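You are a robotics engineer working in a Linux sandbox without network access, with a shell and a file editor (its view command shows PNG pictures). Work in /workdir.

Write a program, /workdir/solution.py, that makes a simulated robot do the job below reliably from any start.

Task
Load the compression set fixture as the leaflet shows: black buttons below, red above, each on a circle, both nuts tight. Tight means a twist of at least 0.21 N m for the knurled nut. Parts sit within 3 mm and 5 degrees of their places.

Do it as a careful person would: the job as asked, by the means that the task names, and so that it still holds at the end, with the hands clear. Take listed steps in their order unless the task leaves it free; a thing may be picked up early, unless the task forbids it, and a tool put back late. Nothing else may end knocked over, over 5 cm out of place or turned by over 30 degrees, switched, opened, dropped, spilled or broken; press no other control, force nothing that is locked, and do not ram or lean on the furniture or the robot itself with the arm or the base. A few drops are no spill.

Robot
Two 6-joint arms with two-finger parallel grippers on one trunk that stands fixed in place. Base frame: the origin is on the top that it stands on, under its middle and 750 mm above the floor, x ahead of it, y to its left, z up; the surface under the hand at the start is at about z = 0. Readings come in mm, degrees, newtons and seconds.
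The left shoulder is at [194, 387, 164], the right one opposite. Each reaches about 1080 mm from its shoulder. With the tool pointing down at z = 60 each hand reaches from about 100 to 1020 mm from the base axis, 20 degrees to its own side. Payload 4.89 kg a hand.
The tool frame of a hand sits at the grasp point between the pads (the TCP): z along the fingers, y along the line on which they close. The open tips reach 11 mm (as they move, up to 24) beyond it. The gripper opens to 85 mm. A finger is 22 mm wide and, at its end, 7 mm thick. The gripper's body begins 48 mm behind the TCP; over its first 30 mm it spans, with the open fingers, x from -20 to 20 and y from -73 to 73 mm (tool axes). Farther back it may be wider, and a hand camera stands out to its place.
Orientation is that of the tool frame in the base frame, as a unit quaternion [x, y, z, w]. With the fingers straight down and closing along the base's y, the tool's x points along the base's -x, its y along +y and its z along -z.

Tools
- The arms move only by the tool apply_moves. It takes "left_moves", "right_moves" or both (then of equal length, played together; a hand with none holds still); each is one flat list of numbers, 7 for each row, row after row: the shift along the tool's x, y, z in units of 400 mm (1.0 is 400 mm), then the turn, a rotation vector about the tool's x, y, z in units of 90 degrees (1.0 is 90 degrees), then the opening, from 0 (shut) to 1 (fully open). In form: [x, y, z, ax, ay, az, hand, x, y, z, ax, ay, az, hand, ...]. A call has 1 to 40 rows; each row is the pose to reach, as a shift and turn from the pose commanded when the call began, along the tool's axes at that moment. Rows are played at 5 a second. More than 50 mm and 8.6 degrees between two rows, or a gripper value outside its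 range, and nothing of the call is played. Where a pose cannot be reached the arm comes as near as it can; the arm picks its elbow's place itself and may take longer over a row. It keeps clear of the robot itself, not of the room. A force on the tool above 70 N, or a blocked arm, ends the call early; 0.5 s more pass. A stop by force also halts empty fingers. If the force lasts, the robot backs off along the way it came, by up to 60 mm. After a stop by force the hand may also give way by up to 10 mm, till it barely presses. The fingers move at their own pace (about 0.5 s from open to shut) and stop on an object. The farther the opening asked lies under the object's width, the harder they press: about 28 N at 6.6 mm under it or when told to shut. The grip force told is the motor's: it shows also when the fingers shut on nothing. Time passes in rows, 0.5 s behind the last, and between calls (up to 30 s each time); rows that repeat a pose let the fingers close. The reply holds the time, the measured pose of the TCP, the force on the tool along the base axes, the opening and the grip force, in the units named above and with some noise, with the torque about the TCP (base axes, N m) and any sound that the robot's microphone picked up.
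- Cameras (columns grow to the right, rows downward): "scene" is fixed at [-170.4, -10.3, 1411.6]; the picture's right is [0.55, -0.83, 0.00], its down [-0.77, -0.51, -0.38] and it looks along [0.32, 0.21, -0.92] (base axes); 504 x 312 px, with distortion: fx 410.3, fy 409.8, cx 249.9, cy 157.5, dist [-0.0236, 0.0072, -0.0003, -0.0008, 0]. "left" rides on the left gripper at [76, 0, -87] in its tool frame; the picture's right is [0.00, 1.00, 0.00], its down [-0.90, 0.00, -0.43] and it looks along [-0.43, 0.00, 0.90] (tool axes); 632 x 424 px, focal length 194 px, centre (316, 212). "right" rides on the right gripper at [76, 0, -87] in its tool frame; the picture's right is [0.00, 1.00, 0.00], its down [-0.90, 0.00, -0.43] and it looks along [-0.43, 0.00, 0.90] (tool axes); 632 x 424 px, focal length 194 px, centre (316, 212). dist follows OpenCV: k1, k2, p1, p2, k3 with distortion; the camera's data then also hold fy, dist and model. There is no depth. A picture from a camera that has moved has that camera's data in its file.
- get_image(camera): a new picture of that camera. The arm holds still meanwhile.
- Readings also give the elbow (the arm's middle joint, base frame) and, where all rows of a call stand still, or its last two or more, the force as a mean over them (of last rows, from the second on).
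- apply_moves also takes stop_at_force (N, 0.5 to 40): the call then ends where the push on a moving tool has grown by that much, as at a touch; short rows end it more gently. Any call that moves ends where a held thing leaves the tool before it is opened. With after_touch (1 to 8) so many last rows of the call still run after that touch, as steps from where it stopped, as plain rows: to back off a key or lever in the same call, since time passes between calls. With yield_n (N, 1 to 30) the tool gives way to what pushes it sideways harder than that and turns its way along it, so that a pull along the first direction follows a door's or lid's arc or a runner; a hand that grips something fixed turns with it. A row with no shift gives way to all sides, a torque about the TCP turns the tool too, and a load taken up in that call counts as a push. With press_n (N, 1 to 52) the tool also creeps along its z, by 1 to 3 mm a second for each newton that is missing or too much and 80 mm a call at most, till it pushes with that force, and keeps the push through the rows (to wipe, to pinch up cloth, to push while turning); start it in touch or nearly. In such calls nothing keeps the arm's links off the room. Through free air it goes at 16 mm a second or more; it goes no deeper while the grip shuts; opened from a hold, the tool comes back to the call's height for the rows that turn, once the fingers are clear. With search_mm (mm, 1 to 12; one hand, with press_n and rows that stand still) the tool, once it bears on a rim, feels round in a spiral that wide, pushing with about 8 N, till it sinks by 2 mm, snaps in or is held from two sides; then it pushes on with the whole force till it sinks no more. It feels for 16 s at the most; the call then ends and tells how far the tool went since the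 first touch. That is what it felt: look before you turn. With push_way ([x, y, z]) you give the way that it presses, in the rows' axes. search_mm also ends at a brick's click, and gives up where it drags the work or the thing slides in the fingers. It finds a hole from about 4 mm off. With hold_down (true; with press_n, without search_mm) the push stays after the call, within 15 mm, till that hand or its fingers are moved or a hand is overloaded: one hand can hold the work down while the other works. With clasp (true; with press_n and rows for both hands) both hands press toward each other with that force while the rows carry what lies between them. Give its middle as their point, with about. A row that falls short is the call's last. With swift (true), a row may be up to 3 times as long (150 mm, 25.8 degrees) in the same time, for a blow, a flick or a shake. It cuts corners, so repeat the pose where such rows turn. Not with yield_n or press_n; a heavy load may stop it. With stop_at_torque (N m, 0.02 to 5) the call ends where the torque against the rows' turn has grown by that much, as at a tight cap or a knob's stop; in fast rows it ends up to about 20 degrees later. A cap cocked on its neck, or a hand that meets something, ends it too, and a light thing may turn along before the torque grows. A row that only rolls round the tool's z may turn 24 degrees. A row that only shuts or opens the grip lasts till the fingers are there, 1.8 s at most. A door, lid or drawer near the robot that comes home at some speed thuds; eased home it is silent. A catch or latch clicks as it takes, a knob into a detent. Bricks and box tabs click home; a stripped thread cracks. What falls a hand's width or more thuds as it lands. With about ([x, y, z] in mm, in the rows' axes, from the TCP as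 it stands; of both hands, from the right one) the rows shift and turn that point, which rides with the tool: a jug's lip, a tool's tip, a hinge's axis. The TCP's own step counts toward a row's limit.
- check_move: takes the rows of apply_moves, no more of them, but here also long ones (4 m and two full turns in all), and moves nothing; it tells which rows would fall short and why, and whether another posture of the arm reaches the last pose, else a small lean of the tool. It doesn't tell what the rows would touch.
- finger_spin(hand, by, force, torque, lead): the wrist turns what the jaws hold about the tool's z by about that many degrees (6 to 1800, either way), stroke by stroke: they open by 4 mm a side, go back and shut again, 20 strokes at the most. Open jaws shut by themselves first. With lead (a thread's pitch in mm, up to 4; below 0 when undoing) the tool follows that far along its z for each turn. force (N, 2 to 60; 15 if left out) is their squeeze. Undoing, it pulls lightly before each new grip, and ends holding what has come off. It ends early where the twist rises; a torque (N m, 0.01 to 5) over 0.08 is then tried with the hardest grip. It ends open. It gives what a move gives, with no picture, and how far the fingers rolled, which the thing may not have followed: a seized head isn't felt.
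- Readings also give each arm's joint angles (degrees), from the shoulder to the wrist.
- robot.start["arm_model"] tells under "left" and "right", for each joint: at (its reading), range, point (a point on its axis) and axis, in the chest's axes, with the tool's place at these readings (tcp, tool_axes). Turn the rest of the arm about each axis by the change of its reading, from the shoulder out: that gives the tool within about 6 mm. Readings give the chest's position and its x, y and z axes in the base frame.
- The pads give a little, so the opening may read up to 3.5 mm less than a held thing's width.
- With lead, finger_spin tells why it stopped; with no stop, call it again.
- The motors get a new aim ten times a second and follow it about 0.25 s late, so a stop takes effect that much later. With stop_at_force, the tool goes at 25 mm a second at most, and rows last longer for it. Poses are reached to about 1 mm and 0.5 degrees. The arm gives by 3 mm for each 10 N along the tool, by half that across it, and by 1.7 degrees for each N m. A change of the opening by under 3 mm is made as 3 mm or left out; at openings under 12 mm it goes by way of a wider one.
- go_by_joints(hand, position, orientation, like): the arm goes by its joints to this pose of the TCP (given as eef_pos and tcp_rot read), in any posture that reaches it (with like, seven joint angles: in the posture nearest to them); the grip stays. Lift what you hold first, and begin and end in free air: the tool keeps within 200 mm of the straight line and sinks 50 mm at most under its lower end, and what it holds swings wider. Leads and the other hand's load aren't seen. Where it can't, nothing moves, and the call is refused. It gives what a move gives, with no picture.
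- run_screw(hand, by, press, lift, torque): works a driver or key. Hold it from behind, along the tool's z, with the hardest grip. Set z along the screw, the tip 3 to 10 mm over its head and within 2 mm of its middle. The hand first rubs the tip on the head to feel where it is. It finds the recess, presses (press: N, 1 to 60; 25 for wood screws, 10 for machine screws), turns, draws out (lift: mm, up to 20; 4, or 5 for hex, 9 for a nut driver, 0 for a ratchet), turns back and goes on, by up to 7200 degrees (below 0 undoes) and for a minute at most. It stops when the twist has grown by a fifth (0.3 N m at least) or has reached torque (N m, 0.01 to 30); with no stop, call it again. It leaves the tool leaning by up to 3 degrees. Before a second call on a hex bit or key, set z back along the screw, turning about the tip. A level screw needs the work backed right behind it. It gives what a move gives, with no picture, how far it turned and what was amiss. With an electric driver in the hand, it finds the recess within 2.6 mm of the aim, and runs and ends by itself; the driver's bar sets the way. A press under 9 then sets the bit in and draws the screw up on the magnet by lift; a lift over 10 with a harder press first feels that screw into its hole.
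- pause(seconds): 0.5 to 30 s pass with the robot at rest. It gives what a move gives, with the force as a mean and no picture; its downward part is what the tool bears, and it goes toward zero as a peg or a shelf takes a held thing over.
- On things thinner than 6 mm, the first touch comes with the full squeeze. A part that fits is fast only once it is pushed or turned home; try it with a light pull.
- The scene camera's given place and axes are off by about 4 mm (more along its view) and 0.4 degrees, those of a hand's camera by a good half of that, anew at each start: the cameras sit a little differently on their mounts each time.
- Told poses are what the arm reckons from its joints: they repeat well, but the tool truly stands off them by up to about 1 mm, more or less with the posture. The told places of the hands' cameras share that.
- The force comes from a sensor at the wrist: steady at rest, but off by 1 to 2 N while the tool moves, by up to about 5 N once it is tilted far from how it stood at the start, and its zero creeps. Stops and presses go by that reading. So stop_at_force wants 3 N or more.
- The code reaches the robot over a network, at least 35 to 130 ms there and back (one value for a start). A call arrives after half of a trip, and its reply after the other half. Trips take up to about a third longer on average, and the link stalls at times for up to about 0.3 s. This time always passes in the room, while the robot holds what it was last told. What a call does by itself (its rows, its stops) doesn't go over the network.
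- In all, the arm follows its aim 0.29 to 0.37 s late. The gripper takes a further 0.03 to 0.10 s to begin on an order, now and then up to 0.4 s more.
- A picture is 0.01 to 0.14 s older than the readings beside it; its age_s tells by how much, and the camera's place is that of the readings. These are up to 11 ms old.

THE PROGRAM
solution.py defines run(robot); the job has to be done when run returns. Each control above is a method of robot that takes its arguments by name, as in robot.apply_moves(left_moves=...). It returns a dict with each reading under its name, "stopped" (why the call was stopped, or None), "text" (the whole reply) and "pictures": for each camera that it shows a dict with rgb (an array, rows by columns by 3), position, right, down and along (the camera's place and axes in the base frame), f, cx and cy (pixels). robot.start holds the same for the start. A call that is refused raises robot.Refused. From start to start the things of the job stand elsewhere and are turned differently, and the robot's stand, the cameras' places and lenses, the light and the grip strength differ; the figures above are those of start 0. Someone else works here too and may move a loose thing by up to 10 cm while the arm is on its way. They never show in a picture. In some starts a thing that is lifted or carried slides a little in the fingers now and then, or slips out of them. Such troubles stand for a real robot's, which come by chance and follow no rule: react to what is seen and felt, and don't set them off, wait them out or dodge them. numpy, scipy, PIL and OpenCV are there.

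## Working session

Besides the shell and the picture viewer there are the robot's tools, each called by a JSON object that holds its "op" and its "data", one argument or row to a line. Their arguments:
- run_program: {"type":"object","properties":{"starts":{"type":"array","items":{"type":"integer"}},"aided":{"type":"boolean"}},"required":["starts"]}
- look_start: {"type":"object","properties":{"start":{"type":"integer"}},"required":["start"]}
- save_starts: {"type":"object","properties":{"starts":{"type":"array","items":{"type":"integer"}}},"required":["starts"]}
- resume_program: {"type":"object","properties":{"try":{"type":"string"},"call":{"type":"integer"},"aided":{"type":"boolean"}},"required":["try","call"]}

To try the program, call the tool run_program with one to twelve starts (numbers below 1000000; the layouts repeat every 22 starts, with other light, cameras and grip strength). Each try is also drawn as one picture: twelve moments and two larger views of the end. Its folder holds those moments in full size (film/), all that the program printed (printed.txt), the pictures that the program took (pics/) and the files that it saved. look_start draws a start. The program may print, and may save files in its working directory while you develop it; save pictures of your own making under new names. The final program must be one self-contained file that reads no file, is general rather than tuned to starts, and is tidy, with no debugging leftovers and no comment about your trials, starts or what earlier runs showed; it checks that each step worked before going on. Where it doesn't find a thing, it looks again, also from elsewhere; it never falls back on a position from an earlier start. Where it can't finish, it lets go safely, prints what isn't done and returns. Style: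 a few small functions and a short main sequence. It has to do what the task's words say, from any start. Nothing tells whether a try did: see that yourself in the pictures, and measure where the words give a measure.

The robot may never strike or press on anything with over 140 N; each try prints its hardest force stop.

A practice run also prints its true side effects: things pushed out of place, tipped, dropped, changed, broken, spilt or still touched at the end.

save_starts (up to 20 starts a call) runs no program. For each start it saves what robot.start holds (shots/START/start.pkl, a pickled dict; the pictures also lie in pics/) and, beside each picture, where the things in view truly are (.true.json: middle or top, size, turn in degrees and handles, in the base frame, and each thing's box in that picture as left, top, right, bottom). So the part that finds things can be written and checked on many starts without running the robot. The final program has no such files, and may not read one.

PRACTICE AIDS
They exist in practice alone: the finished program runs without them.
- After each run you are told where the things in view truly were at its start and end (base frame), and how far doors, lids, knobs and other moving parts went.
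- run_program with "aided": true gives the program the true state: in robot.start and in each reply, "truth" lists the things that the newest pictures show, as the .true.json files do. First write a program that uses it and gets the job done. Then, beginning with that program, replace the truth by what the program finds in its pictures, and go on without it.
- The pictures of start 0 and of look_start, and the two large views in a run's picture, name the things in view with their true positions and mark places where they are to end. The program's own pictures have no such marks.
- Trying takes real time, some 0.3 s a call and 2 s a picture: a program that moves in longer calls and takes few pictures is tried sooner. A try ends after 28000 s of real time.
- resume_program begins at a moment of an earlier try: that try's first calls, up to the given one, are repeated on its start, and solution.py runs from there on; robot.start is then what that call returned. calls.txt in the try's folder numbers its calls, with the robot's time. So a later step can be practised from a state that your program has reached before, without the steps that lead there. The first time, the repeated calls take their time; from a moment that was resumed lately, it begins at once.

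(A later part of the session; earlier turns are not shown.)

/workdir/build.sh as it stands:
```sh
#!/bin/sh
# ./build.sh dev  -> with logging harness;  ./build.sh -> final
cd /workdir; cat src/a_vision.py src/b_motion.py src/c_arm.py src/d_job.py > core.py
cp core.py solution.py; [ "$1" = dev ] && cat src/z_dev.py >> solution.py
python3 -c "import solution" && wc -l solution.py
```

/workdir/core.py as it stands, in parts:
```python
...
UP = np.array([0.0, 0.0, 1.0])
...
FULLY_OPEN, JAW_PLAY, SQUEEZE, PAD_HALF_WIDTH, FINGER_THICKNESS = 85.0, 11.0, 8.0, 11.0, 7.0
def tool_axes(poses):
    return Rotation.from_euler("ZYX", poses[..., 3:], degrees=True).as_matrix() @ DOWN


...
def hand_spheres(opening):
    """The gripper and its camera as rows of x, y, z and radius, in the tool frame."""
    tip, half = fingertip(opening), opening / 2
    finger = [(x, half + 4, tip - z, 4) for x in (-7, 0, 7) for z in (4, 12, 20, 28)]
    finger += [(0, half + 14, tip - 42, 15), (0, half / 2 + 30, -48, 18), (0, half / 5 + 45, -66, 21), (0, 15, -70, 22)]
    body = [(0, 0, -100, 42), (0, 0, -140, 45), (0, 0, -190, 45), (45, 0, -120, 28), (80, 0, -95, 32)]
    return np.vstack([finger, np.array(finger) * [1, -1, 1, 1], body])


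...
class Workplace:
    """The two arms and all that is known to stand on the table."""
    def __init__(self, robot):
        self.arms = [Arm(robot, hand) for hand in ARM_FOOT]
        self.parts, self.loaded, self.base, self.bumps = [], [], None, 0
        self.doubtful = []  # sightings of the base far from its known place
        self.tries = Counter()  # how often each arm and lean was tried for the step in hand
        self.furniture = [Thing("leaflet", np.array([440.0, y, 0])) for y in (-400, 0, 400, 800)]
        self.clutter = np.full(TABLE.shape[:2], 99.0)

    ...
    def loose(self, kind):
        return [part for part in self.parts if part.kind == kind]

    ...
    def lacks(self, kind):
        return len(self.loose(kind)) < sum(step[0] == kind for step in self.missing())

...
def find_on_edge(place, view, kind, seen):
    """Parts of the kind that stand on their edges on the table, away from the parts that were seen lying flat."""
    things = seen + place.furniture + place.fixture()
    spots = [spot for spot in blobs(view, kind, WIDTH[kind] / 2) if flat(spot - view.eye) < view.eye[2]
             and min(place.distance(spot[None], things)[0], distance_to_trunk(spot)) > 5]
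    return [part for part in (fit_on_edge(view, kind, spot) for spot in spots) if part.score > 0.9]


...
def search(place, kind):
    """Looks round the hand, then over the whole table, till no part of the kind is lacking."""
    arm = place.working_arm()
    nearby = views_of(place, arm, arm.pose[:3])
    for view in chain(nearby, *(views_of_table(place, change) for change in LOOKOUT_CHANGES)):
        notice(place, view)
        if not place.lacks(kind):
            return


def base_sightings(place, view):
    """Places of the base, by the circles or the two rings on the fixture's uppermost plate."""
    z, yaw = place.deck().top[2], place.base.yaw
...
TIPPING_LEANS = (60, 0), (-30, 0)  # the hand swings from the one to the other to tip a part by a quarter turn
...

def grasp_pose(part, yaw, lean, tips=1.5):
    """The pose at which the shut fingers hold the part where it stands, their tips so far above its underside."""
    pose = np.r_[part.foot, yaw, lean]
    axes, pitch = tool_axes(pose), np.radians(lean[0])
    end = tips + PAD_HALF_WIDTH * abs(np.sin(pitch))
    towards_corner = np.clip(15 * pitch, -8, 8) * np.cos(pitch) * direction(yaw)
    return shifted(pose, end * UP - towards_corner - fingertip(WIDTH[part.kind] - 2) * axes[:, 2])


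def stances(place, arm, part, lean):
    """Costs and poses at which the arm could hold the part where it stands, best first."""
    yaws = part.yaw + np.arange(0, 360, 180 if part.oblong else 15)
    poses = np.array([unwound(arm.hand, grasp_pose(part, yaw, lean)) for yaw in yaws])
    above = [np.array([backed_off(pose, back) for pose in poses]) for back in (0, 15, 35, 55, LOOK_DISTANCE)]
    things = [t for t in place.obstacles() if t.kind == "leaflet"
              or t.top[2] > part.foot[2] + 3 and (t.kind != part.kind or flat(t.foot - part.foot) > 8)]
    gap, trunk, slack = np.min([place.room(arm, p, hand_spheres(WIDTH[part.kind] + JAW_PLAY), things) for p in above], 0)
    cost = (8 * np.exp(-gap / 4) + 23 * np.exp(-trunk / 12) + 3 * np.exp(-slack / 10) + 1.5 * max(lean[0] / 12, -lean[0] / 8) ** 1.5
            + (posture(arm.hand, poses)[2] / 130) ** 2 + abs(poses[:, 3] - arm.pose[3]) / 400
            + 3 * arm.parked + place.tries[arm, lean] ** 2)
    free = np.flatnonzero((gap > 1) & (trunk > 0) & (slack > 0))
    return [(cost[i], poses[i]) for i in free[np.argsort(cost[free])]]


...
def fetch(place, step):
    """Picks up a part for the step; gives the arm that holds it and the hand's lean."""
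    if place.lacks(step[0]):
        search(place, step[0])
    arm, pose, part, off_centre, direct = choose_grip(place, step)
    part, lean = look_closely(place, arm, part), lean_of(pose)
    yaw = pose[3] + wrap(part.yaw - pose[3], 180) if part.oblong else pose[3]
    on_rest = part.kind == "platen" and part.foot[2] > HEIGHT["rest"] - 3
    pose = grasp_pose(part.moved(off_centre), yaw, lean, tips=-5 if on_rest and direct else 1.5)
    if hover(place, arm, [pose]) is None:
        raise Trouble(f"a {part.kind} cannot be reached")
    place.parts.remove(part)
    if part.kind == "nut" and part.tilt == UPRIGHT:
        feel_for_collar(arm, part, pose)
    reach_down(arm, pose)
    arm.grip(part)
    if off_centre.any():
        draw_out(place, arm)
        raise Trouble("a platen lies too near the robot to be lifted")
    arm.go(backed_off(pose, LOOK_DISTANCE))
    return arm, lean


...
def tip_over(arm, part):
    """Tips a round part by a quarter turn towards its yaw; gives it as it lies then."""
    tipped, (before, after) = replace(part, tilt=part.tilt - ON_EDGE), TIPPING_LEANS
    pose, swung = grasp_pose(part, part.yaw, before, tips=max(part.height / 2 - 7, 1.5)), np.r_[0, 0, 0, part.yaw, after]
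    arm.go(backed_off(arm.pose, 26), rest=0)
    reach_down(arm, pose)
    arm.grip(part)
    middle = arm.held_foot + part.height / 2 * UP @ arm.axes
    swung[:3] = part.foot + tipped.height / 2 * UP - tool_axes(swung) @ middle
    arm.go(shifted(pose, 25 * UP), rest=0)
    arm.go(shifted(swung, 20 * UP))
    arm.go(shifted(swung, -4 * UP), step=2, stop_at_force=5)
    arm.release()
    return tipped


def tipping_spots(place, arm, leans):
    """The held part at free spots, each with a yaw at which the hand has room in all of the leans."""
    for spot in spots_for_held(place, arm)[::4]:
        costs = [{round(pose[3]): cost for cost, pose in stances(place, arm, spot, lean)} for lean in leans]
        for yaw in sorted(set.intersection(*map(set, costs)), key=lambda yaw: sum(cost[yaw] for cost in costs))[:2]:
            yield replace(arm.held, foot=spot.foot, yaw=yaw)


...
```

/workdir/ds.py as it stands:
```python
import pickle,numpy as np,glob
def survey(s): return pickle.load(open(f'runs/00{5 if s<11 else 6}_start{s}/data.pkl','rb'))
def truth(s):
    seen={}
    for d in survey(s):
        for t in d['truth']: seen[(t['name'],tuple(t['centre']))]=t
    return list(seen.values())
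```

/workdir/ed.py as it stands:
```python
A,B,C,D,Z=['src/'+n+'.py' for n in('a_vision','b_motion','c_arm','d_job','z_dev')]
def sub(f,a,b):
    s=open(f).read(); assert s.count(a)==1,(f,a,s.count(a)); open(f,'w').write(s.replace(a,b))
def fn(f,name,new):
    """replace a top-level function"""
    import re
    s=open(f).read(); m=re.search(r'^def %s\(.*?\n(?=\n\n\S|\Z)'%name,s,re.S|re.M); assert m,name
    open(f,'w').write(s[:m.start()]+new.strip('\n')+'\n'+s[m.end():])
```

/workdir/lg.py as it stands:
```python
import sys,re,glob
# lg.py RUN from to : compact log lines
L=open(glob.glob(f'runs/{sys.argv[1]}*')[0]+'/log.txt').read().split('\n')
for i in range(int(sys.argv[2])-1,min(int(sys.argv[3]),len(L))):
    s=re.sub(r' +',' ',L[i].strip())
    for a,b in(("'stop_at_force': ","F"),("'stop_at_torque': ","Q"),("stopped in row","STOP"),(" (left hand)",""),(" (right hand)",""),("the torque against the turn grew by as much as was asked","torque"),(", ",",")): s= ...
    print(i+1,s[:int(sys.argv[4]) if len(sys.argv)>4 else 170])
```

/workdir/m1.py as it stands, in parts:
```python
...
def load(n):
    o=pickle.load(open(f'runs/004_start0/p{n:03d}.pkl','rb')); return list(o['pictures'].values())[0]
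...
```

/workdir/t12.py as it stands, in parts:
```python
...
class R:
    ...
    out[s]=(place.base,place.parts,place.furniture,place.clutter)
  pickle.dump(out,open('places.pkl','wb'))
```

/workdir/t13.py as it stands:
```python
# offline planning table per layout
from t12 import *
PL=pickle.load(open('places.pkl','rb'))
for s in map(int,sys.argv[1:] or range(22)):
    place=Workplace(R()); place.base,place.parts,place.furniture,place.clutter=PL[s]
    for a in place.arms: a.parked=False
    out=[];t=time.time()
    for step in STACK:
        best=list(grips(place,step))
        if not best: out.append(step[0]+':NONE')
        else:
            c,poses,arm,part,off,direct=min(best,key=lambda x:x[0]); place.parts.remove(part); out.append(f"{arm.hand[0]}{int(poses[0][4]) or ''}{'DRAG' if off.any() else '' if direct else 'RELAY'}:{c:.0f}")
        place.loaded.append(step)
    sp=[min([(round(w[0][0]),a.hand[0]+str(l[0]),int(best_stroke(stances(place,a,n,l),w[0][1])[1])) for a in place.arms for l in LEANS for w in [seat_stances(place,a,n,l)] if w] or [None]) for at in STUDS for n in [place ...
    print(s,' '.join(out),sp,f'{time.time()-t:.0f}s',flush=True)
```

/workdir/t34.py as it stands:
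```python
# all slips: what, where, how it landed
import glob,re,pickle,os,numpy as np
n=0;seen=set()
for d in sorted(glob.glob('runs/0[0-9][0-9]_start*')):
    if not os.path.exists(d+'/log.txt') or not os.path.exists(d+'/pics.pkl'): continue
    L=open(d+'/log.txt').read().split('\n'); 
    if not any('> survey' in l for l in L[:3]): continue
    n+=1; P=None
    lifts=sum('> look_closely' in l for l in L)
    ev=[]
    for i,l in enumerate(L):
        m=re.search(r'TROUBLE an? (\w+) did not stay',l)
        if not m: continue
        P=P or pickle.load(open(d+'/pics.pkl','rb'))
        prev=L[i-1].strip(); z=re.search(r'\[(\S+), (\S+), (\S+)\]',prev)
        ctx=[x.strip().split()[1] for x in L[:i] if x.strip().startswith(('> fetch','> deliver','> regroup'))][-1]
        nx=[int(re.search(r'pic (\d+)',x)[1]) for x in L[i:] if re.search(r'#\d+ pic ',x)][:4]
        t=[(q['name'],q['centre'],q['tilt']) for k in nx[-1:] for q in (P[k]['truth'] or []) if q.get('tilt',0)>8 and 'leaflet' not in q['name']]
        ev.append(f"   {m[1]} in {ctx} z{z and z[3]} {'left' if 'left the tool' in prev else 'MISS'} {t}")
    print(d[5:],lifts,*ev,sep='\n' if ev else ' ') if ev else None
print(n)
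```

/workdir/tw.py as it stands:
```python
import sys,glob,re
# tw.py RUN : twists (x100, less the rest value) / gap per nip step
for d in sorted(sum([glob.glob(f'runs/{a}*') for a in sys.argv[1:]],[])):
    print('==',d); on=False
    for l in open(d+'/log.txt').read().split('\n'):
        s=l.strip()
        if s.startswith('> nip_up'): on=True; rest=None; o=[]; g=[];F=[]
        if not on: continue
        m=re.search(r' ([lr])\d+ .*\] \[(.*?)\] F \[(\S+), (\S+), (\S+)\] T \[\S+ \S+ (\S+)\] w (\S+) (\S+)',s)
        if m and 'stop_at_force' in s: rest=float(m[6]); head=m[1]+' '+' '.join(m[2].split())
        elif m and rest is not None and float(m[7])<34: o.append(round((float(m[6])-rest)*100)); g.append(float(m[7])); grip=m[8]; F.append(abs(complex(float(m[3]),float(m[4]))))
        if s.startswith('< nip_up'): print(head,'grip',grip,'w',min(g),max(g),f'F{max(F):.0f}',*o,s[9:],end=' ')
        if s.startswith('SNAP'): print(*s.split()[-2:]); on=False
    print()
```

```bash
cd /workdir && python3 - <<'E'
from ed import *
sub(B,"""    body = [(0, 0, -100, 42), (0, 0, -140, 45), (0, 0, -190, 45), (45, 0, -120, 28), (80, 0, -95, 32)]""",
"""    body = [(0, 0, -100, 42), (-30, 0, -95, 32), (0, 0, -140, 45), (0, 0, -190, 45), (45, 0, -120, 28), (80, 0, -95, 32)]""")
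sub(D,"""        self.tries = Counter()  # how often""","""        self.least_match = 0.9  # how well an outline has to match a part on its edge
        self.tries = Counter()  # how often""")
sub(D,"if part.score > 0.9]","if part.score > place.least_match]")
sub(D,"""        if not place.lacks(kind):
            return


def base_sightings""","""        if not place.lacks(kind):
            return
    place.least_match = 0.75  # the part may lean on something


def base_sightings""")
sub(D,'''def grasp_pose(part, yaw, lean, tips=1.5):
    """The pose at which the shut fingers hold the part where it stands, their tips so far above its underside."""
    pose = np.r_[part.foot, yaw, lean]
    axes, pitch = tool_axes(pose), np.radians(lean[0])
    end = tips + PAD_HALF_WIDTH * abs(np.sin(pitch))''','''def grasp_pose(part, yaw, lean, tips=None):
    """The pose at which the shut fingers hold the part where it stands, their tips so far above its underside."""
    pose = np.r_[part.foot, yaw, lean]
    axes, pitch = tool_axes(pose), np.radians(lean[0])
    end = (tips or max(part.height / 2 - 7.5, 1.5)) + PAD_HALF_WIDTH * abs(np.sin(pitch))''')
sub(D,"tips=-5 if on_rest and direct else 1.5)","tips=-5 if on_rest and direct else None)")
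sub(D,"grasp_pose(part, part.yaw, before, tips=max(part.height / 2 - 7, 1.5)), np.r_","grasp_pose(part, part.yaw, before), np.r_")
E
./build.sh dev
(python3 t13.py 0 1 2 3 4 5 6 7 8 9 10 > /tmp/pa1.txt & python3 t13.py 11 12 13 14 15 16 17 18 19 20 21 > /tmp/pa2.txt; wait); cat /tmp/pa1.txt /tmp/pa2.txt | sed 's/ [0-9]*s$//' > /tmp/a; sed 's/ [0-9]*s$//' /tmp/plan_before.txt > /tmp/b; diff /tmp/b /tmp/a
```

```text
1500 solution.py
1,22c1,22
< 0 l:1 r:1 r:0 r:1 r:2 l:1 l:0 r:1 r:0 r:1 r:1 r12:5 l:5 r:5 [(5, 'l0', 150), (5, 'r0', 150)]
< 1 r:1 r:10 r:1 r:2 r:9 l24:13 r:1 r-12:11 r:1 r:2 r:7 l24:13 r:6 l36:34 [(5, 'r0', 150), (21, 'r0', 60)]
< 2 l:0 r:1 r:0 r:0 r:1 l:1 l:0 r:1 r:0 r:1 r:1 l:1 r:5 r:11 [(5, 'l0', 150), (5, 'r0', 150)]
< 3 r:1 r:1 r:0 r:3 r:15 l:3 r:1 r:1 r:0 l:1 r-12:15 l:2 r:5 l36:24 [(5, 'l0', 150), (6, 'r0', 150)]
< 4 r:1 r:1 r:0 r:1 r-12:13 l12:6 r:1 r:2 r:1 r:2 l12:6 l:5 l:5 r:6 [(5, 'l0', 150), (6, 'r0', 150)]
< 5 l:0 l:1 r:0 r:1 r:1 l:1 r:1 r:6 r:1 r:1 r:2 l:4 l:5 l:5 [(5, 'l0', 150), (5, 'l0', 150)]
< 6 l:1 r:1 l:0 r:1 r:1 l:1 l:0 l12:5 l:0 r:1 r:2 l:2 l:5 l-12:16 [(5, 'l0', 150), (5, 'r0', 150)]
< 7 l:1 r:1 l:0 r:1 r:1 l12:5 l:0 r:1 l:0 r:1 r-12:19 l12:7 l:5 r:6 [(5, 'l0', 150), (6, 'r0', 150)]
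< 8 r:1 r:1 r:0 r:0 r:2 r:2 r:1 r:2 r:0 r:0 r-12:6 r36:38 r:5 l:7 [(5, 'r0', 150), (5, 'r0', 150)]
< 9 l:1 r:1 r:0 r:0 r:1 l:1 l:1 r:1 r:0 r:1 r:1 r12:4 l:5 r:11 [(5, 'l0', 150), (5, 'l0', 150)]
< 10 l:0 r:1 r:0 r:0 r:1 l:1 r:1 r:1 r:0 r:1 r:4 l:2 r:5 r:7 [(5, 'l0', 150), (5, 'r0', 150)]
< 11 l:1 r:1 r:0 r:0 r:1 l:5 l:0 r-12:8 r:0 r:0 r:0 l:4 l:5 r:6 [(5, 'l0', 150), (5, 'r0', 150)]
< 12 r:2 l:1 r:2 r:1 r:1 l:1 r:1 r:1 r:1 r:1 r:4 l12:5 r:5 r:5 [(5, 'l0', 150), (5, 'l0', 150)]
< 13 r:1 r:3 r:1 r:1 r:5 l:5 r:1 l12:4 r:1 r:1 r:1 l12:5 l:5 l12:12 [(5, 'l0', 150), (10, 'r-12', 90)]
< 14 r:1 r:1 r:0 r:0 r:4 l:3 l:1 r:3 r:0 r:0 r:1 l:1 l:5 r:6 [(5, 'l0', 150), (6, 'r0', 150)]
< 15 l:1 r:1 l:0 r:0 r:1 l:1 l:0 r:1 l:0 r:0 r-12:8 l:2 l:5 l:10 [(5, 'l0', 150), (5, 'r0', 150)]
< 16 l:1 r:1 r:0 r:0 r:1 l:1 r:5 r:8 r:0 r:0 r:0 l:2 r:5 r:5 [(5, 'l0', 150), (5, 'r0', 150)]
< 17 r:1 l:2 r:0 r:0 r:1 l:2 r:1 ring:NONE r:0 r:0 r:0 l:2 l:5 r-12:16 [(5, 'l0', 150), (6, 'l0', 135)]
< 18 r:1 r:4 r:0 r:0 r:0 l:3 r-12:11 ring:NONE r:0 r:0 r:1 l:5 r:5 r:8 [(5, 'l0', 150), (6, 'r0', 150)]
< 19 r:1 r:1 r:0 r:0 r-12:11 l:4 l:1 r-12:16 r:0 r:0 r:0 l:4 l:5 r:6 [(5, 'l0', 150), (6, 'r0', 150)]
< 20 r:1 r:1 r:0 r:0 r:1 l:3 r-12:8 r-12:11 r:1 r:1 l:3 l:5 l:5 r-12:16 [(5, 'l0', 150), (6, 'r0', 150)]
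< 21 l:0 r:1 r:0 r:1 r:4 l:1 r:1 r:1 r:0 r:0 r:0 l:1 r:5 r:14 [(5, 'l0', 150), (5, 'r0', 150)]
---
> 0 l:1 r:1 r:0 r:1 r:3 l:1 l:0 r:1 r:0 r:1 r:1 r12:5 l:5 r:6 [(5, 'l0', 150), (5, 'r0', 150)]
> 1 r:1 r-12:13 r:1 r:3 r-12:11 l24:13 r:1 r-12:12 r:1 r:2 r:10 l24:13 r:6 l36:34 [(5, 'r0', 150), (26, 'l36', 60)]
> 2 l:0 r:1 r:0 r:0 r:3 l:1 l:0 r:1 r:0 r:1 r:1 l:1 r:5 r-12:15 [(5, 'l0', 150), (5, 'r0', 150)]
> 3 r:1 r:1 r:0 r:7 r:15 l:3 r:1 r:1 r:0 l:1 r-12:25 l:2 r:5 l36:24 [(5, 'l0', 150), (6, 'r0', 150)]
> 4 r:1 r:1 r:0 r:1 r-24:24 l12:6 r:1 r:2 r:1 r:4 l12:6 l:5 l:5 r:6 [(5, 'l0', 150), (6, 'r0', 150)]
> 5 l:0 l:1 r:0 r:1 r:2 l:1 r:1 r-12:9 r:1 r:1 r:2 l:4 l:5 l:5 [(5, 'l0', 150), (5, 'l0', 150)]
> 6 l:1 r:1 l:0 r:1 r:1 l:1 l:0 l12:5 l:0 r:2 r:4 l:2 l:5 l-12:16 [(5, 'l0', 150), (5, 'r0', 150)]
> 7 l:1 r:1 l:0 r:1 r-12:7 l12:5 l:0 r:1 l:0 r:1 r-24:29 l12:7 l:5 r:6 [(5, 'l0', 150), (6, 'r0', 150)]
> 8 r:1 r:1 r:0 r:0 r:2 r:2 r:1 r:3 r:0 r:0 r-12:11 r36:38 r:5 l:7 [(5, 'r0', 150), (5, 'r0', 150)]
> 9 l:1 r:1 r:0 r:0 r:1 l:1 l:1 r:1 r:0 r:1 r:1 r12:4 l:5 r-12:15 [(5, 'l0', 150), (5, 'l0', 150)]
> 10 l:0 r:1 r:0 r:0 r:1 l:1 r:1 r:1 r:0 r:1 r-12:9 l:2 r:5 r:7 [(5, 'l0', 150), (5, 'r0', 150)]
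> 11 l:1 r:1 r:0 r:0 r:2 l:5 l:0 r-24:17 r:0 r:0 r:0 l:4 l:5 r:6 [(5, 'l0', 150), (5, 'r0', 150)]
> 12 r:2 l:1 r:2 r:1 r:1 l:1 r:1 r:1 r:1 r:1 r-12:9 l12:5 r:5 r:5 [(5, 'l0', 150), (5, 'l0', 150)]
> 13 r:1 r:3 r:1 r:1 r-12:9 l:5 r:1 l12:4 r:1 r:1 r:1 l12:5 l:5 l12:12 [(5, 'l0', 150), (10, 'r-12', 90)]
> 14 r:1 r:1 r:0 r:0 r-12:9 l:3 l:2 r:5 r:0 r:0 r:1 l:1 l:5 r:6 [(5, 'l0', 150), (6, 'r0', 150)]
> 15 l:1 r:1 l:0 r:0 r:2 l:1 l:0 r:2 l:0 r:0 r-12:11 l:2 l:5 l:10 [(5, 'l0', 150), (5, 'r0', 150)]
> 16 l:1 r:1 r:0 r:0 r:1 l:1 l12:6 r-12:11 r:0 r:0 r:0 l:2 r:5 r:5 [(5, 'l0', 150), (5, 'r0', 150)]
> 17 r:1 l:2 r:0 r:0 r:1 l:2 r:1 ring:NONE r:0 r:0 r:0 l:2 l:5 r-12:18 [(5, 'l0', 150), (6, 'l12', 150)]
> 18 r:1 r:7 r:0 r:0 r:0 l:3 r-12:19 ring:NONE r:0 r:0 r:1 l:5 r:5 r:11 [(5, 'l0', 150), (6, 'r0', 150)]
> 19 r:1 r:1 r:0 r:0 r-12:20 l:4 l:1 r-24:26 r:0 r:0 r:0 l:4 l:5 r:6 [(5, 'l0', 150), (6, 'r0', 150)]
> 20 r:1 r:1 r:0 r:0 r:1 l:3 r-12:12 r-12:19 r:1 r:1 l:3 l:5 l:5 r-12:24 [(5, 'l0', 150), (6, 'r0', 150)]
> 21 l:0 r:1 r:0 r:1 r-12:8 l:1 r:1 r:1 r:0 r:0 r:0 l:1 r:5 r-12:17 [(5, 'l0', 150), (5, 'r0', 150)]
```

```bash
cd /workdir && diff -rq src src_old8; python3 - <<'E'
from ed import *
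sub(B,"(0, 0, -100, 42), (-30, 0, -95, 32), ","(0, 0, -100, 42), ")
sub(D,"""    free = np.flatnonzero((gap > 1) & (trunk > 0) & (slack > 0))""","""    least_gap = 14 if lean == TIPPING_LEANS[0] else 1  # leaning so far, the gripper's body hangs low over the table
    free = np.flatnonzero((gap > least_gap) & (trunk > 0) & (slack > 0))""")
E
./build.sh dev
cat > t38.py <<'E'
# offline: are there tipping spots in every layout?
from t12 import *
PL=pickle.load(open('places.pkl','rb'))
for s in map(int,sys.argv[1:] or range(22)):
    place=Workplace(R()); place.base,place.parts,place.furniture,place.clutter=PL[s]
    out=[];t=time.time()
    for a in place.arms:
        a.parked=False
        for kind in ('nut','ring'):
            p=place.loose(kind)[0]; a.held=replace(p,tilt=90); a.pose=np.r_[p.foot+80*UP,0,0,0]
            out.append(len(list(islice(tipping_spots(place,a,((0,0),*TIPPING_LEANS)),12))))
    print(s,out,f'{time.time()-t:.0f}s',flush=True)
E
(python3 t38.py 0 1 2 3 4 5 6 7 8 9 10 > /tmp/pa1.txt & python3 t38.py 11 12 13 14 15 16 17 18 19 20 21 > /tmp/pa2.txt; wait); cat /tmp/pa1.txt /tmp/pa2.txt
```

```text
Files src/b_motion.py and src_old8/b_motion.py differ
Files src/d_job.py and src_old8/d_job.py differ
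1501 solution.py
0 [12, 12, 12, 12] 2s
1 [12, 12, 12, 12] 2s
2 [12, 12, 12, 12] 2s
3 [12, 12, 12, 12] 2s
4 [12, 12, 12, 12] 2s
5 [12, 12, 12, 12] 2s
6 [12, 12, 12, 12] 2s
7 [12, 12, 12, 12] 3s
8 [12, 12, 12, 12] 2s
9 [12, 12, 12, 12] 2s
10 [12, 12, 12, 12] 2s
11 [12, 12, 12, 12] 2s
12 [12, 12, 12, 12] 3s
13 [12, 12, 12, 12] 2s
14 [12, 12, 12, 12] 2s
15 [12, 12, 12, 12] 3s
16 [12, 12, 12, 12] 2s
17 [12, 12, 12, 12] 2s
18 [12, 12, 12, 12] 3s
19 [12, 12, 12, 12] 2s
20 [12, 12, 12, 12] 2s
21 [12, 12, 12, 12] 2s
```

{"op": "run_program", "data": {
  "starts": [111,69,91,95],
  "aided": true
}}

```text
start 111: the program ran to its end; ended at 1355 s after 808 calls; force stops 0; side effects: none; picture: runs/041_start111/film.png
truly, at the start (base frame, mm): fixture base middle [211.0, 367.0, 34.0], turned -71.0 degrees; set button middle [216.0, 87.0, 6.0], turned -178.0 degrees; set button middle [556.0, 132.0, 6.0], turned -134.0 degrees; set button middle [335.0, 73.0, 6.0], turned 136.0 degrees; spacer ring middle [456.0, 346.0, 5.0], turned -46.0 degrees; spacer ring middle [450.0, 415.0, 5.0], turned 100.0 degrees; platen middle [214.0, 606.0, 18.0], turned -86.0 degrees; set button middle [331.0, 374.0, 6.0], turned 153.0 degrees; set button middle [114.0, 220.0, 6.0], turned 178.0 degrees; set button middle [401.0, 116.0, 6.0], turned 115.0 degrees; spacer ring middle [223.0, 219.0, 5.0], turned 27.0 degrees; spacer ring middle [384.0, 177.0, 5.0], turned -74.0 degrees; platen middle [310.0, 613.0, 18.0], turned -86.0 degrees; knurled nut middle [399.0, 403.0, 9.0], turned -88.0 degrees; knurled nut middle [434.0, 515.0, 9.0], turned -151.0 degrees; rubber charge middle [380.0, -52.0, 6.0], turned -94.0 degrees
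truly, at the end (base frame, mm): fixture base middle [212.0, 367.0, 34.0], turned -72.0 degrees; set button middle [211.0, 367.0, 23.0], turned -116.0 degrees; set button middle [200.0, 406.0, 23.0], turned -72.0 degrees; set button middle [224.0, 329.0, 23.0], turned -147.0 degrees; spacer ring middle [235.0, 295.0, 22.0], turned -132.0 degrees; spacer ring middle [189.0, 440.0, 42.0], turned 177.0 degrees; platen middle [211.0, 367.0, 54.0], turned 108.0 degrees; set button middle [212.0, 368.0, 43.0], turned -130.0 degrees; set button middle [199.0, 406.0, 43.0], turned -135.0 degrees; set button middle [224.0, 329.0, 43.0], turned 57.0 degrees; spacer ring middle [235.0, 295.0, 42.0], turned -86.0 degrees; platen middle [212.0, 368.0, 33.0], turned 107.0 degrees; knurled nut middle [235.0, 295.0, 67.0], turned 80.0 degrees; knurled nut middle [189.0, 440.0, 67.0], turned -170.0 degrees; leaflet middle [606.0, 403.0, 133.0], turned -89.0 degrees; guide pin middle [415.0, -226.0, 50.0], turned -90.0 degrees
loaded 14 sim 1355s calls 808 pics 87 real 1985s

start 69: the program ran to its end; ended at 1212 s after 645 calls; force stops 0; side effects: none; picture: runs/041_start69/film.png
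truly, at the start (base frame, mm): fixture base middle [290.0, 345.0, 34.0], turned -90.0 degrees; set button middle [86.0, 2.0, 6.0], turned -87.0 degrees; set button middle [190.0, 344.0, 6.0], turned -173.0 degrees; set button middle [283.0, 42.0, 6.0], turned -99.0 degrees; spacer ring middle [447.0, 70.0, 5.0], turned 58.0 degrees; spacer ring middle [245.0, 108.0, 5.0], turned 46.0 degrees; platen middle [319.0, 605.0, 18.0], turned -69.0 degrees; set button middle [442.0, 404.0, 6.0], turned 76.0 degrees; set button middle [177.0, 446.0, 6.0], turned -50.0 degrees; set button middle [193.0, 198.0, 6.0], turned -34.0 degrees; spacer ring middle [327.0, 207.0, 5.0], turned -3.0 degrees; spacer ring middle [413.0, 343.0, 5.0], turned 158.0 degrees; platen middle [409.0, 639.0, 18.0], turned -69.0 degrees; knurled nut middle [135.0, 528.0, 9.0], turned 71.0 degrees; knurled nut middle [203.0, 261.0, 9.0], turned -152.0 degrees; rubber charge middle [380.0, -52.0, 6.0], turned -94.0 degrees
truly, at the end (base frame, mm): fixture base middle [289.0, 345.0, 34.0], turned -90.0 degrees; set button middle [289.0, 384.0, 23.0], turned -175.0 degrees; set button middle [290.0, 345.0, 23.0], turned 157.0 degrees; set button middle [290.0, 305.0, 23.0], turned -9.0 degrees; spacer ring middle [289.0, 269.0, 42.0], turned 12.0 degrees; spacer ring middle [289.0, 421.0, 22.0], turned 77.0 degrees; platen middle [289.0, 345.0, 33.0], turned -90.0 degrees; set button middle [289.0, 305.0, 43.0], turned 122.0 degrees; set button middle [289.0, 386.0, 43.0], turned -131.0 degrees; set button middle [289.0, 345.0, 43.0], turned -42.0 degrees; spacer ring middle [289.0, 421.0, 42.0], turned 135.0 degrees; spacer ring middle [290.0, 269.0, 22.0], turned 84.0 degrees; platen middle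 [289.0, 345.0, 53.0], turned -90.0 degrees; knurled nut middle [289.0, 421.0, 66.0], turned -27.0 degrees; knurled nut middle [290.0, 269.0, 66.0], turned 107.0 degrees; guide pin middle [415.0, -226.0, 50.0], turned -90.0 degrees
loaded 14 sim 1212s calls 645 pics 88 real 1766s

start 91: the program ran to its end; ended at 1307 s after 711 calls; force stops 0; side effects: none; picture: runs/041_start91/film.png
truly, at the start (base frame, mm): fixture base middle [290.0, 345.0, 34.0], turned -90.0 degrees; set button middle [86.0, 2.0, 6.0], turned -87.0 degrees; set button middle [190.0, 344.0, 6.0], turned -173.0 degrees; set button middle [283.0, 42.0, 6.0], turned -99.0 degrees; spacer ring middle [447.0, 70.0, 5.0], turned 58.0 degrees; spacer ring middle [245.0, 108.0, 5.0], turned 46.0 degrees; platen middle [319.0, 605.0, 18.0], turned -69.0 degrees; set button middle [442.0, 404.0, 6.0], turned 76.0 degrees; set button middle [177.0, 446.0, 6.0], turned -50.0 degrees; set button middle [193.0, 198.0, 6.0], turned -34.0 degrees; spacer ring middle [327.0, 207.0, 5.0], turned -3.0 degrees; spacer ring middle [413.0, 343.0, 5.0], turned 158.0 degrees; platen middle [409.0, 639.0, 18.0], turned -69.0 degrees; knurled nut middle [135.0, 528.0, 9.0], turned 71.0 degrees; knurled nut middle [203.0, 261.0, 9.0], turned -152.0 degrees; rubber charge middle [380.0, -52.0, 6.0], turned -94.0 degrees
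truly, at the end (base frame, mm): fixture base middle [288.0, 345.0, 34.0], turned -90.0 degrees; set button middle [289.0, 384.0, 23.0], turned -173.0 degrees; set button middle [289.0, 344.0, 23.0], turned 143.0 degrees; set button middle [289.0, 305.0, 23.0], turned -9.0 degrees; spacer ring middle [289.0, 268.0, 42.0], turned 12.0 degrees; spacer ring middle [289.0, 420.0, 22.0], turned 76.0 degrees; platen middle [289.0, 344.0, 33.0], turned -90.0 degrees; set button middle [289.0, 304.0, 43.0], turned 165.0 degrees; set button middle [289.0, 384.0, 43.0], turned -125.0 degrees; set button middle [289.0, 344.0, 43.0], turned -50.0 degrees; spacer ring middle [289.0, 420.0, 42.0], turned 148.0 degrees; spacer ring middle [289.0, 268.0, 22.0], turned 173.0 degrees; platen middle [289.0, 344.0, 53.0], turned -90.0 degrees; knurled nut middle [289.0, 421.0, 66.0], turned -27.0 degrees; knurled nut middle [288.0, 269.0, 66.0], turned 90.0 degrees; guide pin middle [415.0, -226.0, 50.0], turned -90.0 degrees
loaded 14 sim 1307s calls 711 pics 95 real 1979s

start 95: the program ran to its end; ended at 1484 s after 800 calls; force stops 0; side effects: none; picture: runs/041_start95/film.png
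truly, at the start (base frame, mm): fixture base middle [306.0, 402.0, 34.0], turned 25.0 degrees; set button middle [579.0, 130.0, 6.0], turned 159.0 degrees; set button middle [199.0, 105.0, 6.0], turned -176.0 degrees; set button middle [341.0, 135.0, 6.0], turned -167.0 degrees; spacer ring middle [575.0, 56.0, 5.0], turned -102.0 degrees; spacer ring middle [356.0, 205.0, 5.0], turned -133.0 degrees; platen middle [254.0, 638.0, 18.0], turned -96.0 degrees; set button middle [396.0, 54.0, 6.0], turned -82.0 degrees; set button middle [148.0, 361.0, 6.0], turned -95.0 degrees; set button middle [291.0, 30.0, 6.0], turned -89.0 degrees; spacer ring middle [448.0, 51.0, 5.0], turned -61.0 degrees; spacer ring middle [200.0, 49.0, 5.0], turned -31.0 degrees; platen middle [350.0, 628.0, 18.0], turned -96.0 degrees; knurled nut middle [421.0, 528.0, 9.0], turned 11.0 degrees; knurled nut middle [266.0, 241.0, 9.0], turned -23.0 degrees; plate rest middle [302.0, 633.0, 7.0], turned -96.0 degrees
truly, at the end (base frame, mm): fixture base middle [306.0, 402.0, 34.0], turned 25.0 degrees; platen middle [306.0, 402.0, 53.0], turned -155.0 degrees; platen middle [306.0, 402.0, 33.0], turned -155.0 degrees; knurled nut middle [237.0, 370.0, 66.0], turned 147.0 degrees; knurled nut middle [375.0, 434.0, 66.0], turned -118.0 degrees; guide pin middle [415.0, -226.0, 50.0], turned -90.0 degrees; leaflet middle [599.0, -360.0, 133.0], turned -90.0 degrees; core pin middle [415.0, -278.0, 26.0], turned -90.0 degrees; core pin middle [415.0, -330.0, 26.0], turned -90.0 degrees; guide pin middle [415.0, -434.0, 50.0], turned -90.0 degrees; core pin middle [415.0, -382.0, 26.0], turned -90.0 degrees; pin block middle [415.0, -330.0, 10.0], turned -90.0 degrees; mould base middle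 [290.0, -330.0, 12.0], turned -90.0 degrees; rubber charge middle [380.0, -140.0, 6.0], turned -85.0 degrees; inner tube middle [310.0, -165.0, 12.0], turned -90.0 degrees
loaded 14 sim 1484s calls 800 pics 101 real 2131s
```

```bash
cd /workdir && python3 sm.py 041; python3 tw.py 041; python3 t34.py 2>&1 | grep 041 | head -20; for s in 111 69 91 95; do grep SNAP runs/041_start$s/log.txt | tail -1; done
```

```text
== 041_start69 L3 pushes r1 r1 p1 r1 r1 p1 n2 n2 | spins 0.10 0.29 0.30 | checks failed 8 | lost fixture 15
   (platen,0,50) L548 #351 t568 l4  [409.1, 63..1, -0.01] w 42.0 0.1  stopped in row 4 (left hand): the held thing left the tool
   (platen,0,50) L549 a platen did not stay in the hand
== 041_start91 L3 pushes r2 r1 p1 r1 r1 p1 n2 n2 | spins 0.05 0.04 0.06 0.26 0.37 | checks failed 8 | lost fixture 20
   (red,-40,37.50) L426 a red did not stay in the hand
== 041_start95 L7 pushes r1 r1 p1 r1 r1 p1 n2 n2 | spins 0.04 0.15 0.30 0.29 | checks failed 18 | lost fixture 13
   (ring,76,17) L115 a ring did not stay in the hand
   (ring,76,17) L133 #108 t173 r4  [448.5, 50...0, 0.0] w 16.3 0.2  stopped in row 4 (right hand): the held thing left the tool
   (ring,76,17) L134 a ring did not stay in the hand
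   (black,-40,17) L197 #145 t235 r4  [200.1, 10..04, 0.0] w 19.7 0.1  stopped in row 4 (right hand): the held thing left the tool
   (black,-40,17) L198 a black did not stay in the hand
   (ring,-76,37.50) L397 a ring found nothing to rest on
   (ring,76,37.50) L463 #291 t486 l4  [634.4, -4..3, -0.02] w 16.0 0.0  stopped in row 4 (left hand): the held thing left the tool
   (ring,76,37.50) L464 a ring did not stay in the hand
   (nut,-76,66) L732 #453 t739 l4  [421.0, 52..04, 0.02] w 24.1 0.1  stopped in row 4 (left hand): the held thing left the tool
   (nut,-76,66) L733 a nut did not stay in the hand
== 041_start111 L1 pushes r1 r1 p1 r1 r1 p1 n2 n2 | spins 0.09 0.07 0.29 0.35 | checks failed 96 | lost fixture 11
   (platen,0,29.50) L349 the seat of a platen cannot be reached
   (nut,76,66) L796 there is no room to turn a nut
   (nut,76,66) L1117 there is no room to turn a nut
== runs/041_start111
l 34.1 48.1 0.6 grip 44.2 w 31.9 31.9 F5 5 4 6 9 8 4 4 5 5 0.09 n67@-149 n67@134
l -26.3 12. 0. grip 43.6 w 31.3 31.3 F4 -4 3 3 3 4 5 5 6 7 0.07 n67@-149 n67@104
l 33.8 48. -0.1 grip 43.8 w 31.9 31.9 F5 -7 4 10 5 -2 25 0.29 n67@-170 n67@104
l -26.4 12.1 -0.4 grip 44.1 w 30.9 31.3 F5 -1 12 16 21 11 25 21 36 0.35 n67@-170 n67@80

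== runs/041_start69
l -164.4 -0. 0.1 grip 38.2 w 31.6 31.6 F5 3 4 4 6 7 4 3 8 10 0.10 n66@-23 n67@142
l 90. 0. 0.2 grip 37.7 w 31.6 31.6 F5 3 4 7 7 6 12 7 19 17 29 0.29 n66@-23 n66@107
l -164.4 0.1 -0.1 grip 37.1 w 31.6 31.6 F2 21 30 0.30 n66@-27 n66@107

== runs/041_start91
l -164.9 -0.3 -0.2 grip 37.6 w 31.3 31.3 F2 1 2 4 0 5 -1 4 -4 4 0.05 n67@29 n67@154
l 89.6 0.1 0.1 grip 36.7 w 31.6 31.6 F2 -2 2 2 4 4 3 4 2 4 0.04 n67@29 n67@123
l -165.2 0.2 0.3 grip 38.4 w 30.7 30.7 F6 1 5 6 5 -4 5 1 0 6 0.06 n67@-3 n67@123
l 89.8 -0.2 0. grip 34.5 w 30.7 31.9 F3 1 2 5 5 15 16 14 21 15 4 0 26 0.26 n67@-3 n66@89
l -165.3 0.1 0. grip 38.1 w 30.7 31.3 F6 14 15 13 3 25 12 27 37 0.37 n66@-27 n66@90

== runs/041_start95
r -169.9 0.1 0.2 grip 45.1 w 32.0 32.0 F1 0 2 3 4 2 2 3 3 3 0.04 n67@-174 n67@-52
r 129.6 -11.9 0.1 grip 45.1 w 32.0 32.0 F6 0 5 5 3 4 7 6 12 15 0.15 n67@-174 n66@-83
r -170.2 0.2 -0.1 grip 44.6 w 32.0 32.0 F3 3 3 5 5 4 4 6 15 21 25 30 0.30 n66@147 n67@-83
r 129.6 -12.1 0.1 grip 44.6 w 32.0 32.0 F5 5 15 9 16 14 12 21 16 26 29 0.29 n66@147 n66@-118

041_start69
041_start91
041_start95
SNAP t1355 [212. 367.] -41,1 -0,-1 40,-0 -41,-0 -1,0 40,-0 n67@-170 n67@80
SNAP t1212 [289. 345.] -39,0 0,1 40,1 -41,0 0,0 40,-0 n66@-27 n66@107
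SNAP t1307 [288. 345.] -39,1 1,1 40,1 -39,1 1,1 41,1 n66@-27 n66@90
SNAP t1484 [306. 402.] -40,-0 0,0 40,-1 -39,-1 1,-0 40,-1 n66@147 n66@-118
```

```bash
cd /workdir && python3 lg.py 041_start95 362 475 190
```

```text
362 #240 t394 l4 [322.8,409.9,127.3] [25.2 12. 0.3] F [0.0,-0.7,0.3] T [0.1,-0.03,-0.04] w 61.5 0.3
363 > inspect left ()
364 #241 pic 50
365 > see_fixture -> base[306.22 402.12 0. ]y-154.8
366 < inspect None
367 < deliver None
368 > fetch (ring,-76.00,37.50)
369 > reaches ring[374.99 434.48 37.5 ]y-154.8 left (0.00,0.00) -> True
370 > hover left list8
371 #244 t400 l16 [199.8,49.6,104.9] [-45.2 -0.2 0.2] F [0.6,-0.9,1.4] T [0.13,0.08,0.03] w 35.7 0.0
372 < hover [200.61 49.48 25.47 -45. 0. 0. ]
373 > look_closely left ring[200.61 49.48 0. ]y0.0
374 #245 pic 51
375 < look_closely ring[200.25 49.63 0. ]y0.0
376 > hover left ([200.25 49.63 25.47 -45. 0. 0. ]) -> [200.25 49.63 25.47 -45. 0. 0. ]
377 #246 t402 l4 [199.4,49.8,51.3] [-45.2 -0.2 0.2] F [0.6,-1.1,1.0] T [0.16,0.07,0.01] w 35.7 0.0
378 #247 t404 l8 {F8} [200.7,49.5,25.9] [-44.8 0.2 -0.1] F [0.9,-0.8,1.0] T [0.13,0.11,0.01] w 35.7 0.0
379 #248 t406 l4 [200.7,49.6,25.9] [-44.8 0.2 -0.2] F [1.1,-0.7,1.3] T [0.11,0.13,0.01] w 23.1 39.5
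380 #249 t408 l4 [200.0,50.4,105.6] [-44.8 0.2 -0.1] F [-0.1,-0.6,-0.2] T [0.09,-0.03,0.01] w 23.1 39.5
381 < fetch (left,(0.00,0.00))
382 > deliver (ring,-76.00,37.50) left (0.00,0.00)
383 > hover left list23 42.50
384 #251 t412 l16 [377.2,433.3,143.0] [10. -0.1 -0.2] F [0.2,-1.3,0.6] T [0.2,0.02,0.0] w 23.1 39.3
385 < hover [375.31 434.62 63.4 10.2 0.17 -0.19]
386 #252 pic 52
387 > see_fixture -> base[306.5 402.18 0. ]y-154.9
388 > hover left list23 42.50 -> [375.62 434.59 63.4 10.13 0.17 -0.19]
389 > see_held_platen left -> None
390 > thread_on left ring[375.31 434.45 37.5 ]y-154.9 [375.62 434.59 63.4 10.13 0.17 -0.19]
391 #253 t414 l3 [375.5,434.0,106.5] [10. 0. -0.3] F [0.7,-0.8,0.8] T [0.12,0.09,0.03] w 23.1 39.6
392 #254 t418 l21 {F6} [375.8,434.9,89.3] [10. 0.4 -0.1] F [0.4,-0.8,0.8] T [0.09,0.08,0.02] w 23.1 39.6 STOP 21: force; the commanded pose now lies on the row's line,as far along as the tool go
393 #255 t420 l4 {F6} [375.5,435.1,88.3] [10. 0.4 -0.1] F [0.3,-0.8,0.8] T [0.11,0.06,0.01] w 23.1 39.4
394 > lower left [375.5 435.1 63.4 10.13 0.17 -0.19]
395 #256 t422 l6 {F8} [375.2,434.8,75.2] [10. 0.2 -0.4] F [0.2,-0.7,0.8] T [0.1,0.04,0.01] w 23.1 39.2
396 #257 t425 l13 {F5} [375.4,435.1,61.2] [10.4 -0.1 -0.2] F [-0.4,-1.6,5.2] T [0.12,0.17,0.01] w 23.1 39.6
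397 !! TROUBLE a ring found nothing to rest on
398 > regroup
399 #258 t429 l15 {F25} [375.6,435.0,123.0] [10.4 -0.2 -0.1] F [0.8,-0.5,-0.6] T [0.08,0.1,-0.01] w 23.1 39.7
400 > set_aside left
401 > hover left ([420.3 345.17 25.9 15. 0.17 -0.19],[420.34 345.09 25.9 -0. 0.17 -0.19],[420.25 345.24 25.9 30. 0.17 -0.19])
402 #260 t432 l7 [421.0,345.1,106.1] [14.9 0.2 0. ] F [0.7,-0.6,0.2] T [0.09,0.09,0.02] w 23.1 39.3
403 < hover [420.3 345.17 25.9 15. 0.17 -0.19]
404 > see_held_platen left -> None
405 #261 t433 l4 [420.3,345.4,48.1] [14.9 0.1 -0.5] F [0.6,-1.2,0.9] T [0.19,0.07,0.02] w 23.1 39.8
406 > lower left [420.3 345.17 25.9 15. 0.17 -0.19]
407 #262 t435 l5 {F8} [420.2,345.0,37.9] [14.9 0.4 -0.1] F [0.6,-0.9,-0.2] T [0.14,0.06,0.02] w 23.1 39.4
408 #263 t438 l13 {F5} [420.5,345.1,24.2] [15.4 0. -0.3] F [0.1,-1.1,1.5] T [0.17,-0.02,0.02] w 23.1 40.0 STOP 12: force; the commanded pose now lies on the row's line,as far along as the tool g
409 < lower None
410 #264 t440 l4 [420.5,345.1,24.1] [15.4 0. -0.3] F [0.0,-1.0,1.3] T [0.15,0.01,0.02] w 34.3 0.0
411 #265 t442 l4 [420.5,345.2,103.9] [15.4 0. -0.3] F [0.7,-1.0,-0.5] T [0.15,0.08,0.0] w 34.3 0.1
412 < set_aside None
413 #266 pic 53
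414 < regroup None
415 > fetch (ring,-76.00,37.50)
416 > reaches ring[375.31 434.45 37.5 ]y-154.9 left (0.00,0.00) -> True
417 > hover left list8 -> [420.61 345.04 25.47 15. 0. 0. ]
418 > look_closely left ring[420.61 345.04 0. ]y0.0
419 #268 pic 54
420 < look_closely ring[420.5 344.97 0. ]y0.0
421 > hover left ([420.5 344.97 25.47 15. 0. 0. ]) -> [420.5 344.97 25.47 15. 0. 0. ]
422 #269 t445 l4 [420.2,345.8,51.4] [14.9 0.1 -0.1] F [0.5,-1.3,1.2] T [0.19,0.06,0.02] w 34.3 0.0
423 #270 t448 l8 {F8} [420.4,344.2,25.9] [14.9 0.1 -0.1] F [0.4,-0.9,1.4] T [0.14,0.06,0.02] w 34.3 0.0
424 #271 t449 l4 [420.4,344.1,25.9] [15.1 -0.3 0.2] F [0.4,-1.4,1.3] T [0.19,0.06,0.02] w 23.1 35.2
425 #272 t451 l4 [420.5,345.5,105.1] [15.1 0.1 -0.1] F [0.3,-0.9,-0.3] T [0.13,0.03,-0.01] w 23.1 35.1
426 < fetch (left,(0.00,0.00))
427 > deliver (ring,-76.00,37.50) left (0.00,0.00)
428 > hover left list23 42.50
429 #274 t453 l7 [375.3,433.9,143.5] [25. -0.1 -0. ] F [0.7,-1.4,0.3] T [0.22,0.09,0.01] w 23.1 35.0
430 < hover [375.05 434.23 63.4 25.13 -0.26 0.2 ]
431 #275 pic 55
432 > see_fixture -> base[306.45 401.97 0. ]y-154.9
433 > hover left list23 42.50 -> [375.01 434.01 63.4 25.11 -0.26 0.2 ]
434 > see_held_platen left -> None
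435 > thread_on left ring[375.27 434.23 37.5 ]y-154.9 [375.01 434.01 63.4 25.11 -0.26 0.2 ]
436 #276 t455 l3 [375.1,434.5,105.9] [25. -0.5 0.6] F [0.3,-0.2,0.9] T [0.04,0.02,0.02] w 23.1 35.4
437 #277 t460 l21 {F6} [374.9,434.1,88.5] [25.4 -0.2 0.1] F [0.3,-1.1,0.4] T [0.16,0.03,0.03] w 23.1 35.3
438 > lower left [374.9 434.1 63.4 25.11 -0.26 0.2 ]
439 #278 t462 l6 {F8} [375.2,433.8,75.1] [25.4 -0.2 0.1] F [0.6,-0.8,0.7] T [0.12,0.08,0.03] w 23.1 35.5
440 #279 t465 l13 {F5} [375.3,434.1,63.0] [24.8 -0.4 0.1] F [0.4,0.1,1.8] T [0.02,0.01,0.02] w 23.1 35.2 STOP 11: force; the commanded pose now lies on the row's line,as far along as the tool go
441 < lower None
442 < thread_on None
443 #280 t466 l4 [375.3,434.1,63.0] [24.8 -0.4 0.1] F [-0.2,-0.3,0.7] T [0.05,-0.04,0.03] w 34.3 0.0
444 #281 t468 l4 [374.7,433.4,143.0] [24.8 -0.4 0.1] F [-0.3,-0.8,0.1] T [0.13,-0.05,0.01] w 34.3 0.1
445 > inspect left ()
446 #282 pic 56
447 > see_fixture -> base[306.74 402.19 0. ]y-154.9
448 < inspect None
449 < deliver None
450 > fetch (ring,76.00,37.50)
451 > reaches ring[237.92 369.93 37.5 ]y-154.9 left (12.00,0.00) -> True
452 > hover left list8
453 #285 t474 l16 [598.0,179.4,339.3] [-10.6 8.1 -0.1] F [0.3,-1.4,0.6] T [0.19,0.04,-0.03] w 34.3 0.1
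454 #286 t479 l15 [634.3,-43.6,104.5] [-30. 11.9 0.2] F [0.4,-0.8,0.7] T [0.12,0.03,0.0] w 34.3 0.0
455 < hover [620.78 -33.91 27.24 -30. 12. 0. ]
456 > look_closely left ring[619.12 -32.96 0. ]y0.0
457 #287 pic 57
458 < look_closely ring[618.53 -33.04 0. ]y0.0
459 > hover left ([620.18 -33.99 27.24 -30. 12. 0. ]) -> [620.18 -33.99 27.24 -30. 12. 0. ]
460 #288 t481 l4 [625.7,-37.0,53.1] [-30. 11.9 0.2] F [0.6,-1.1,0.5] T [0.14,0.05,-0.02] w 34.3 0.1
461 #289 t483 l8 {F8} [619.9,-33.6,27.6] [-30.1 12. -0.4] F [0.4,-0.9,0.5] T [0.11,0.04,-0.01] w 34.3 0.0
462 #290 t485 l4 [619.9,-33.6,27.7] [-30.1 12. -0.4] F [0.5,-1.1,0.8] T [0.13,0.02,-0.01] w 23.5 43.7
463 #291 t486 l4 [634.4,-41.9,105.4] [-29.9 11.9 0.1] F [0.3,-0.5,-0.2] T [0.06,0.03,-0.02] w 16.0 0.0 STOP 4: the held thing left the tool
464 !! TROUBLE a ring did not stay in the hand
465 > regroup
466 #292 t488 l4 [634.4,-42.0,105.5] [-29.9 11.9 0.3] F [-0.1,-0.3,0.2] T [0.04,-0.03,-0.02] w 26.9 0.1
467 #293 t490 l4 [645.6,-48.7,168.6] [-29.9 11.9 0.3] F [0.5,-0.4,-0.3] T [0.05,0.07,-0.02] w 26.9 0.2
468 #294 pic 58
469 < regroup None
470 > fetch (ring,76.00,37.50)
471 > reaches ring[237.92 369.93 37.5 ]y-154.9 right (12.00,0.00)
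472 > park left -> False
473 < reaches False
474 > reaches ring[237.92 369.93 37.5 ]y-154.9 left (24.00,0.00) -> True
475 > hover left list5
```

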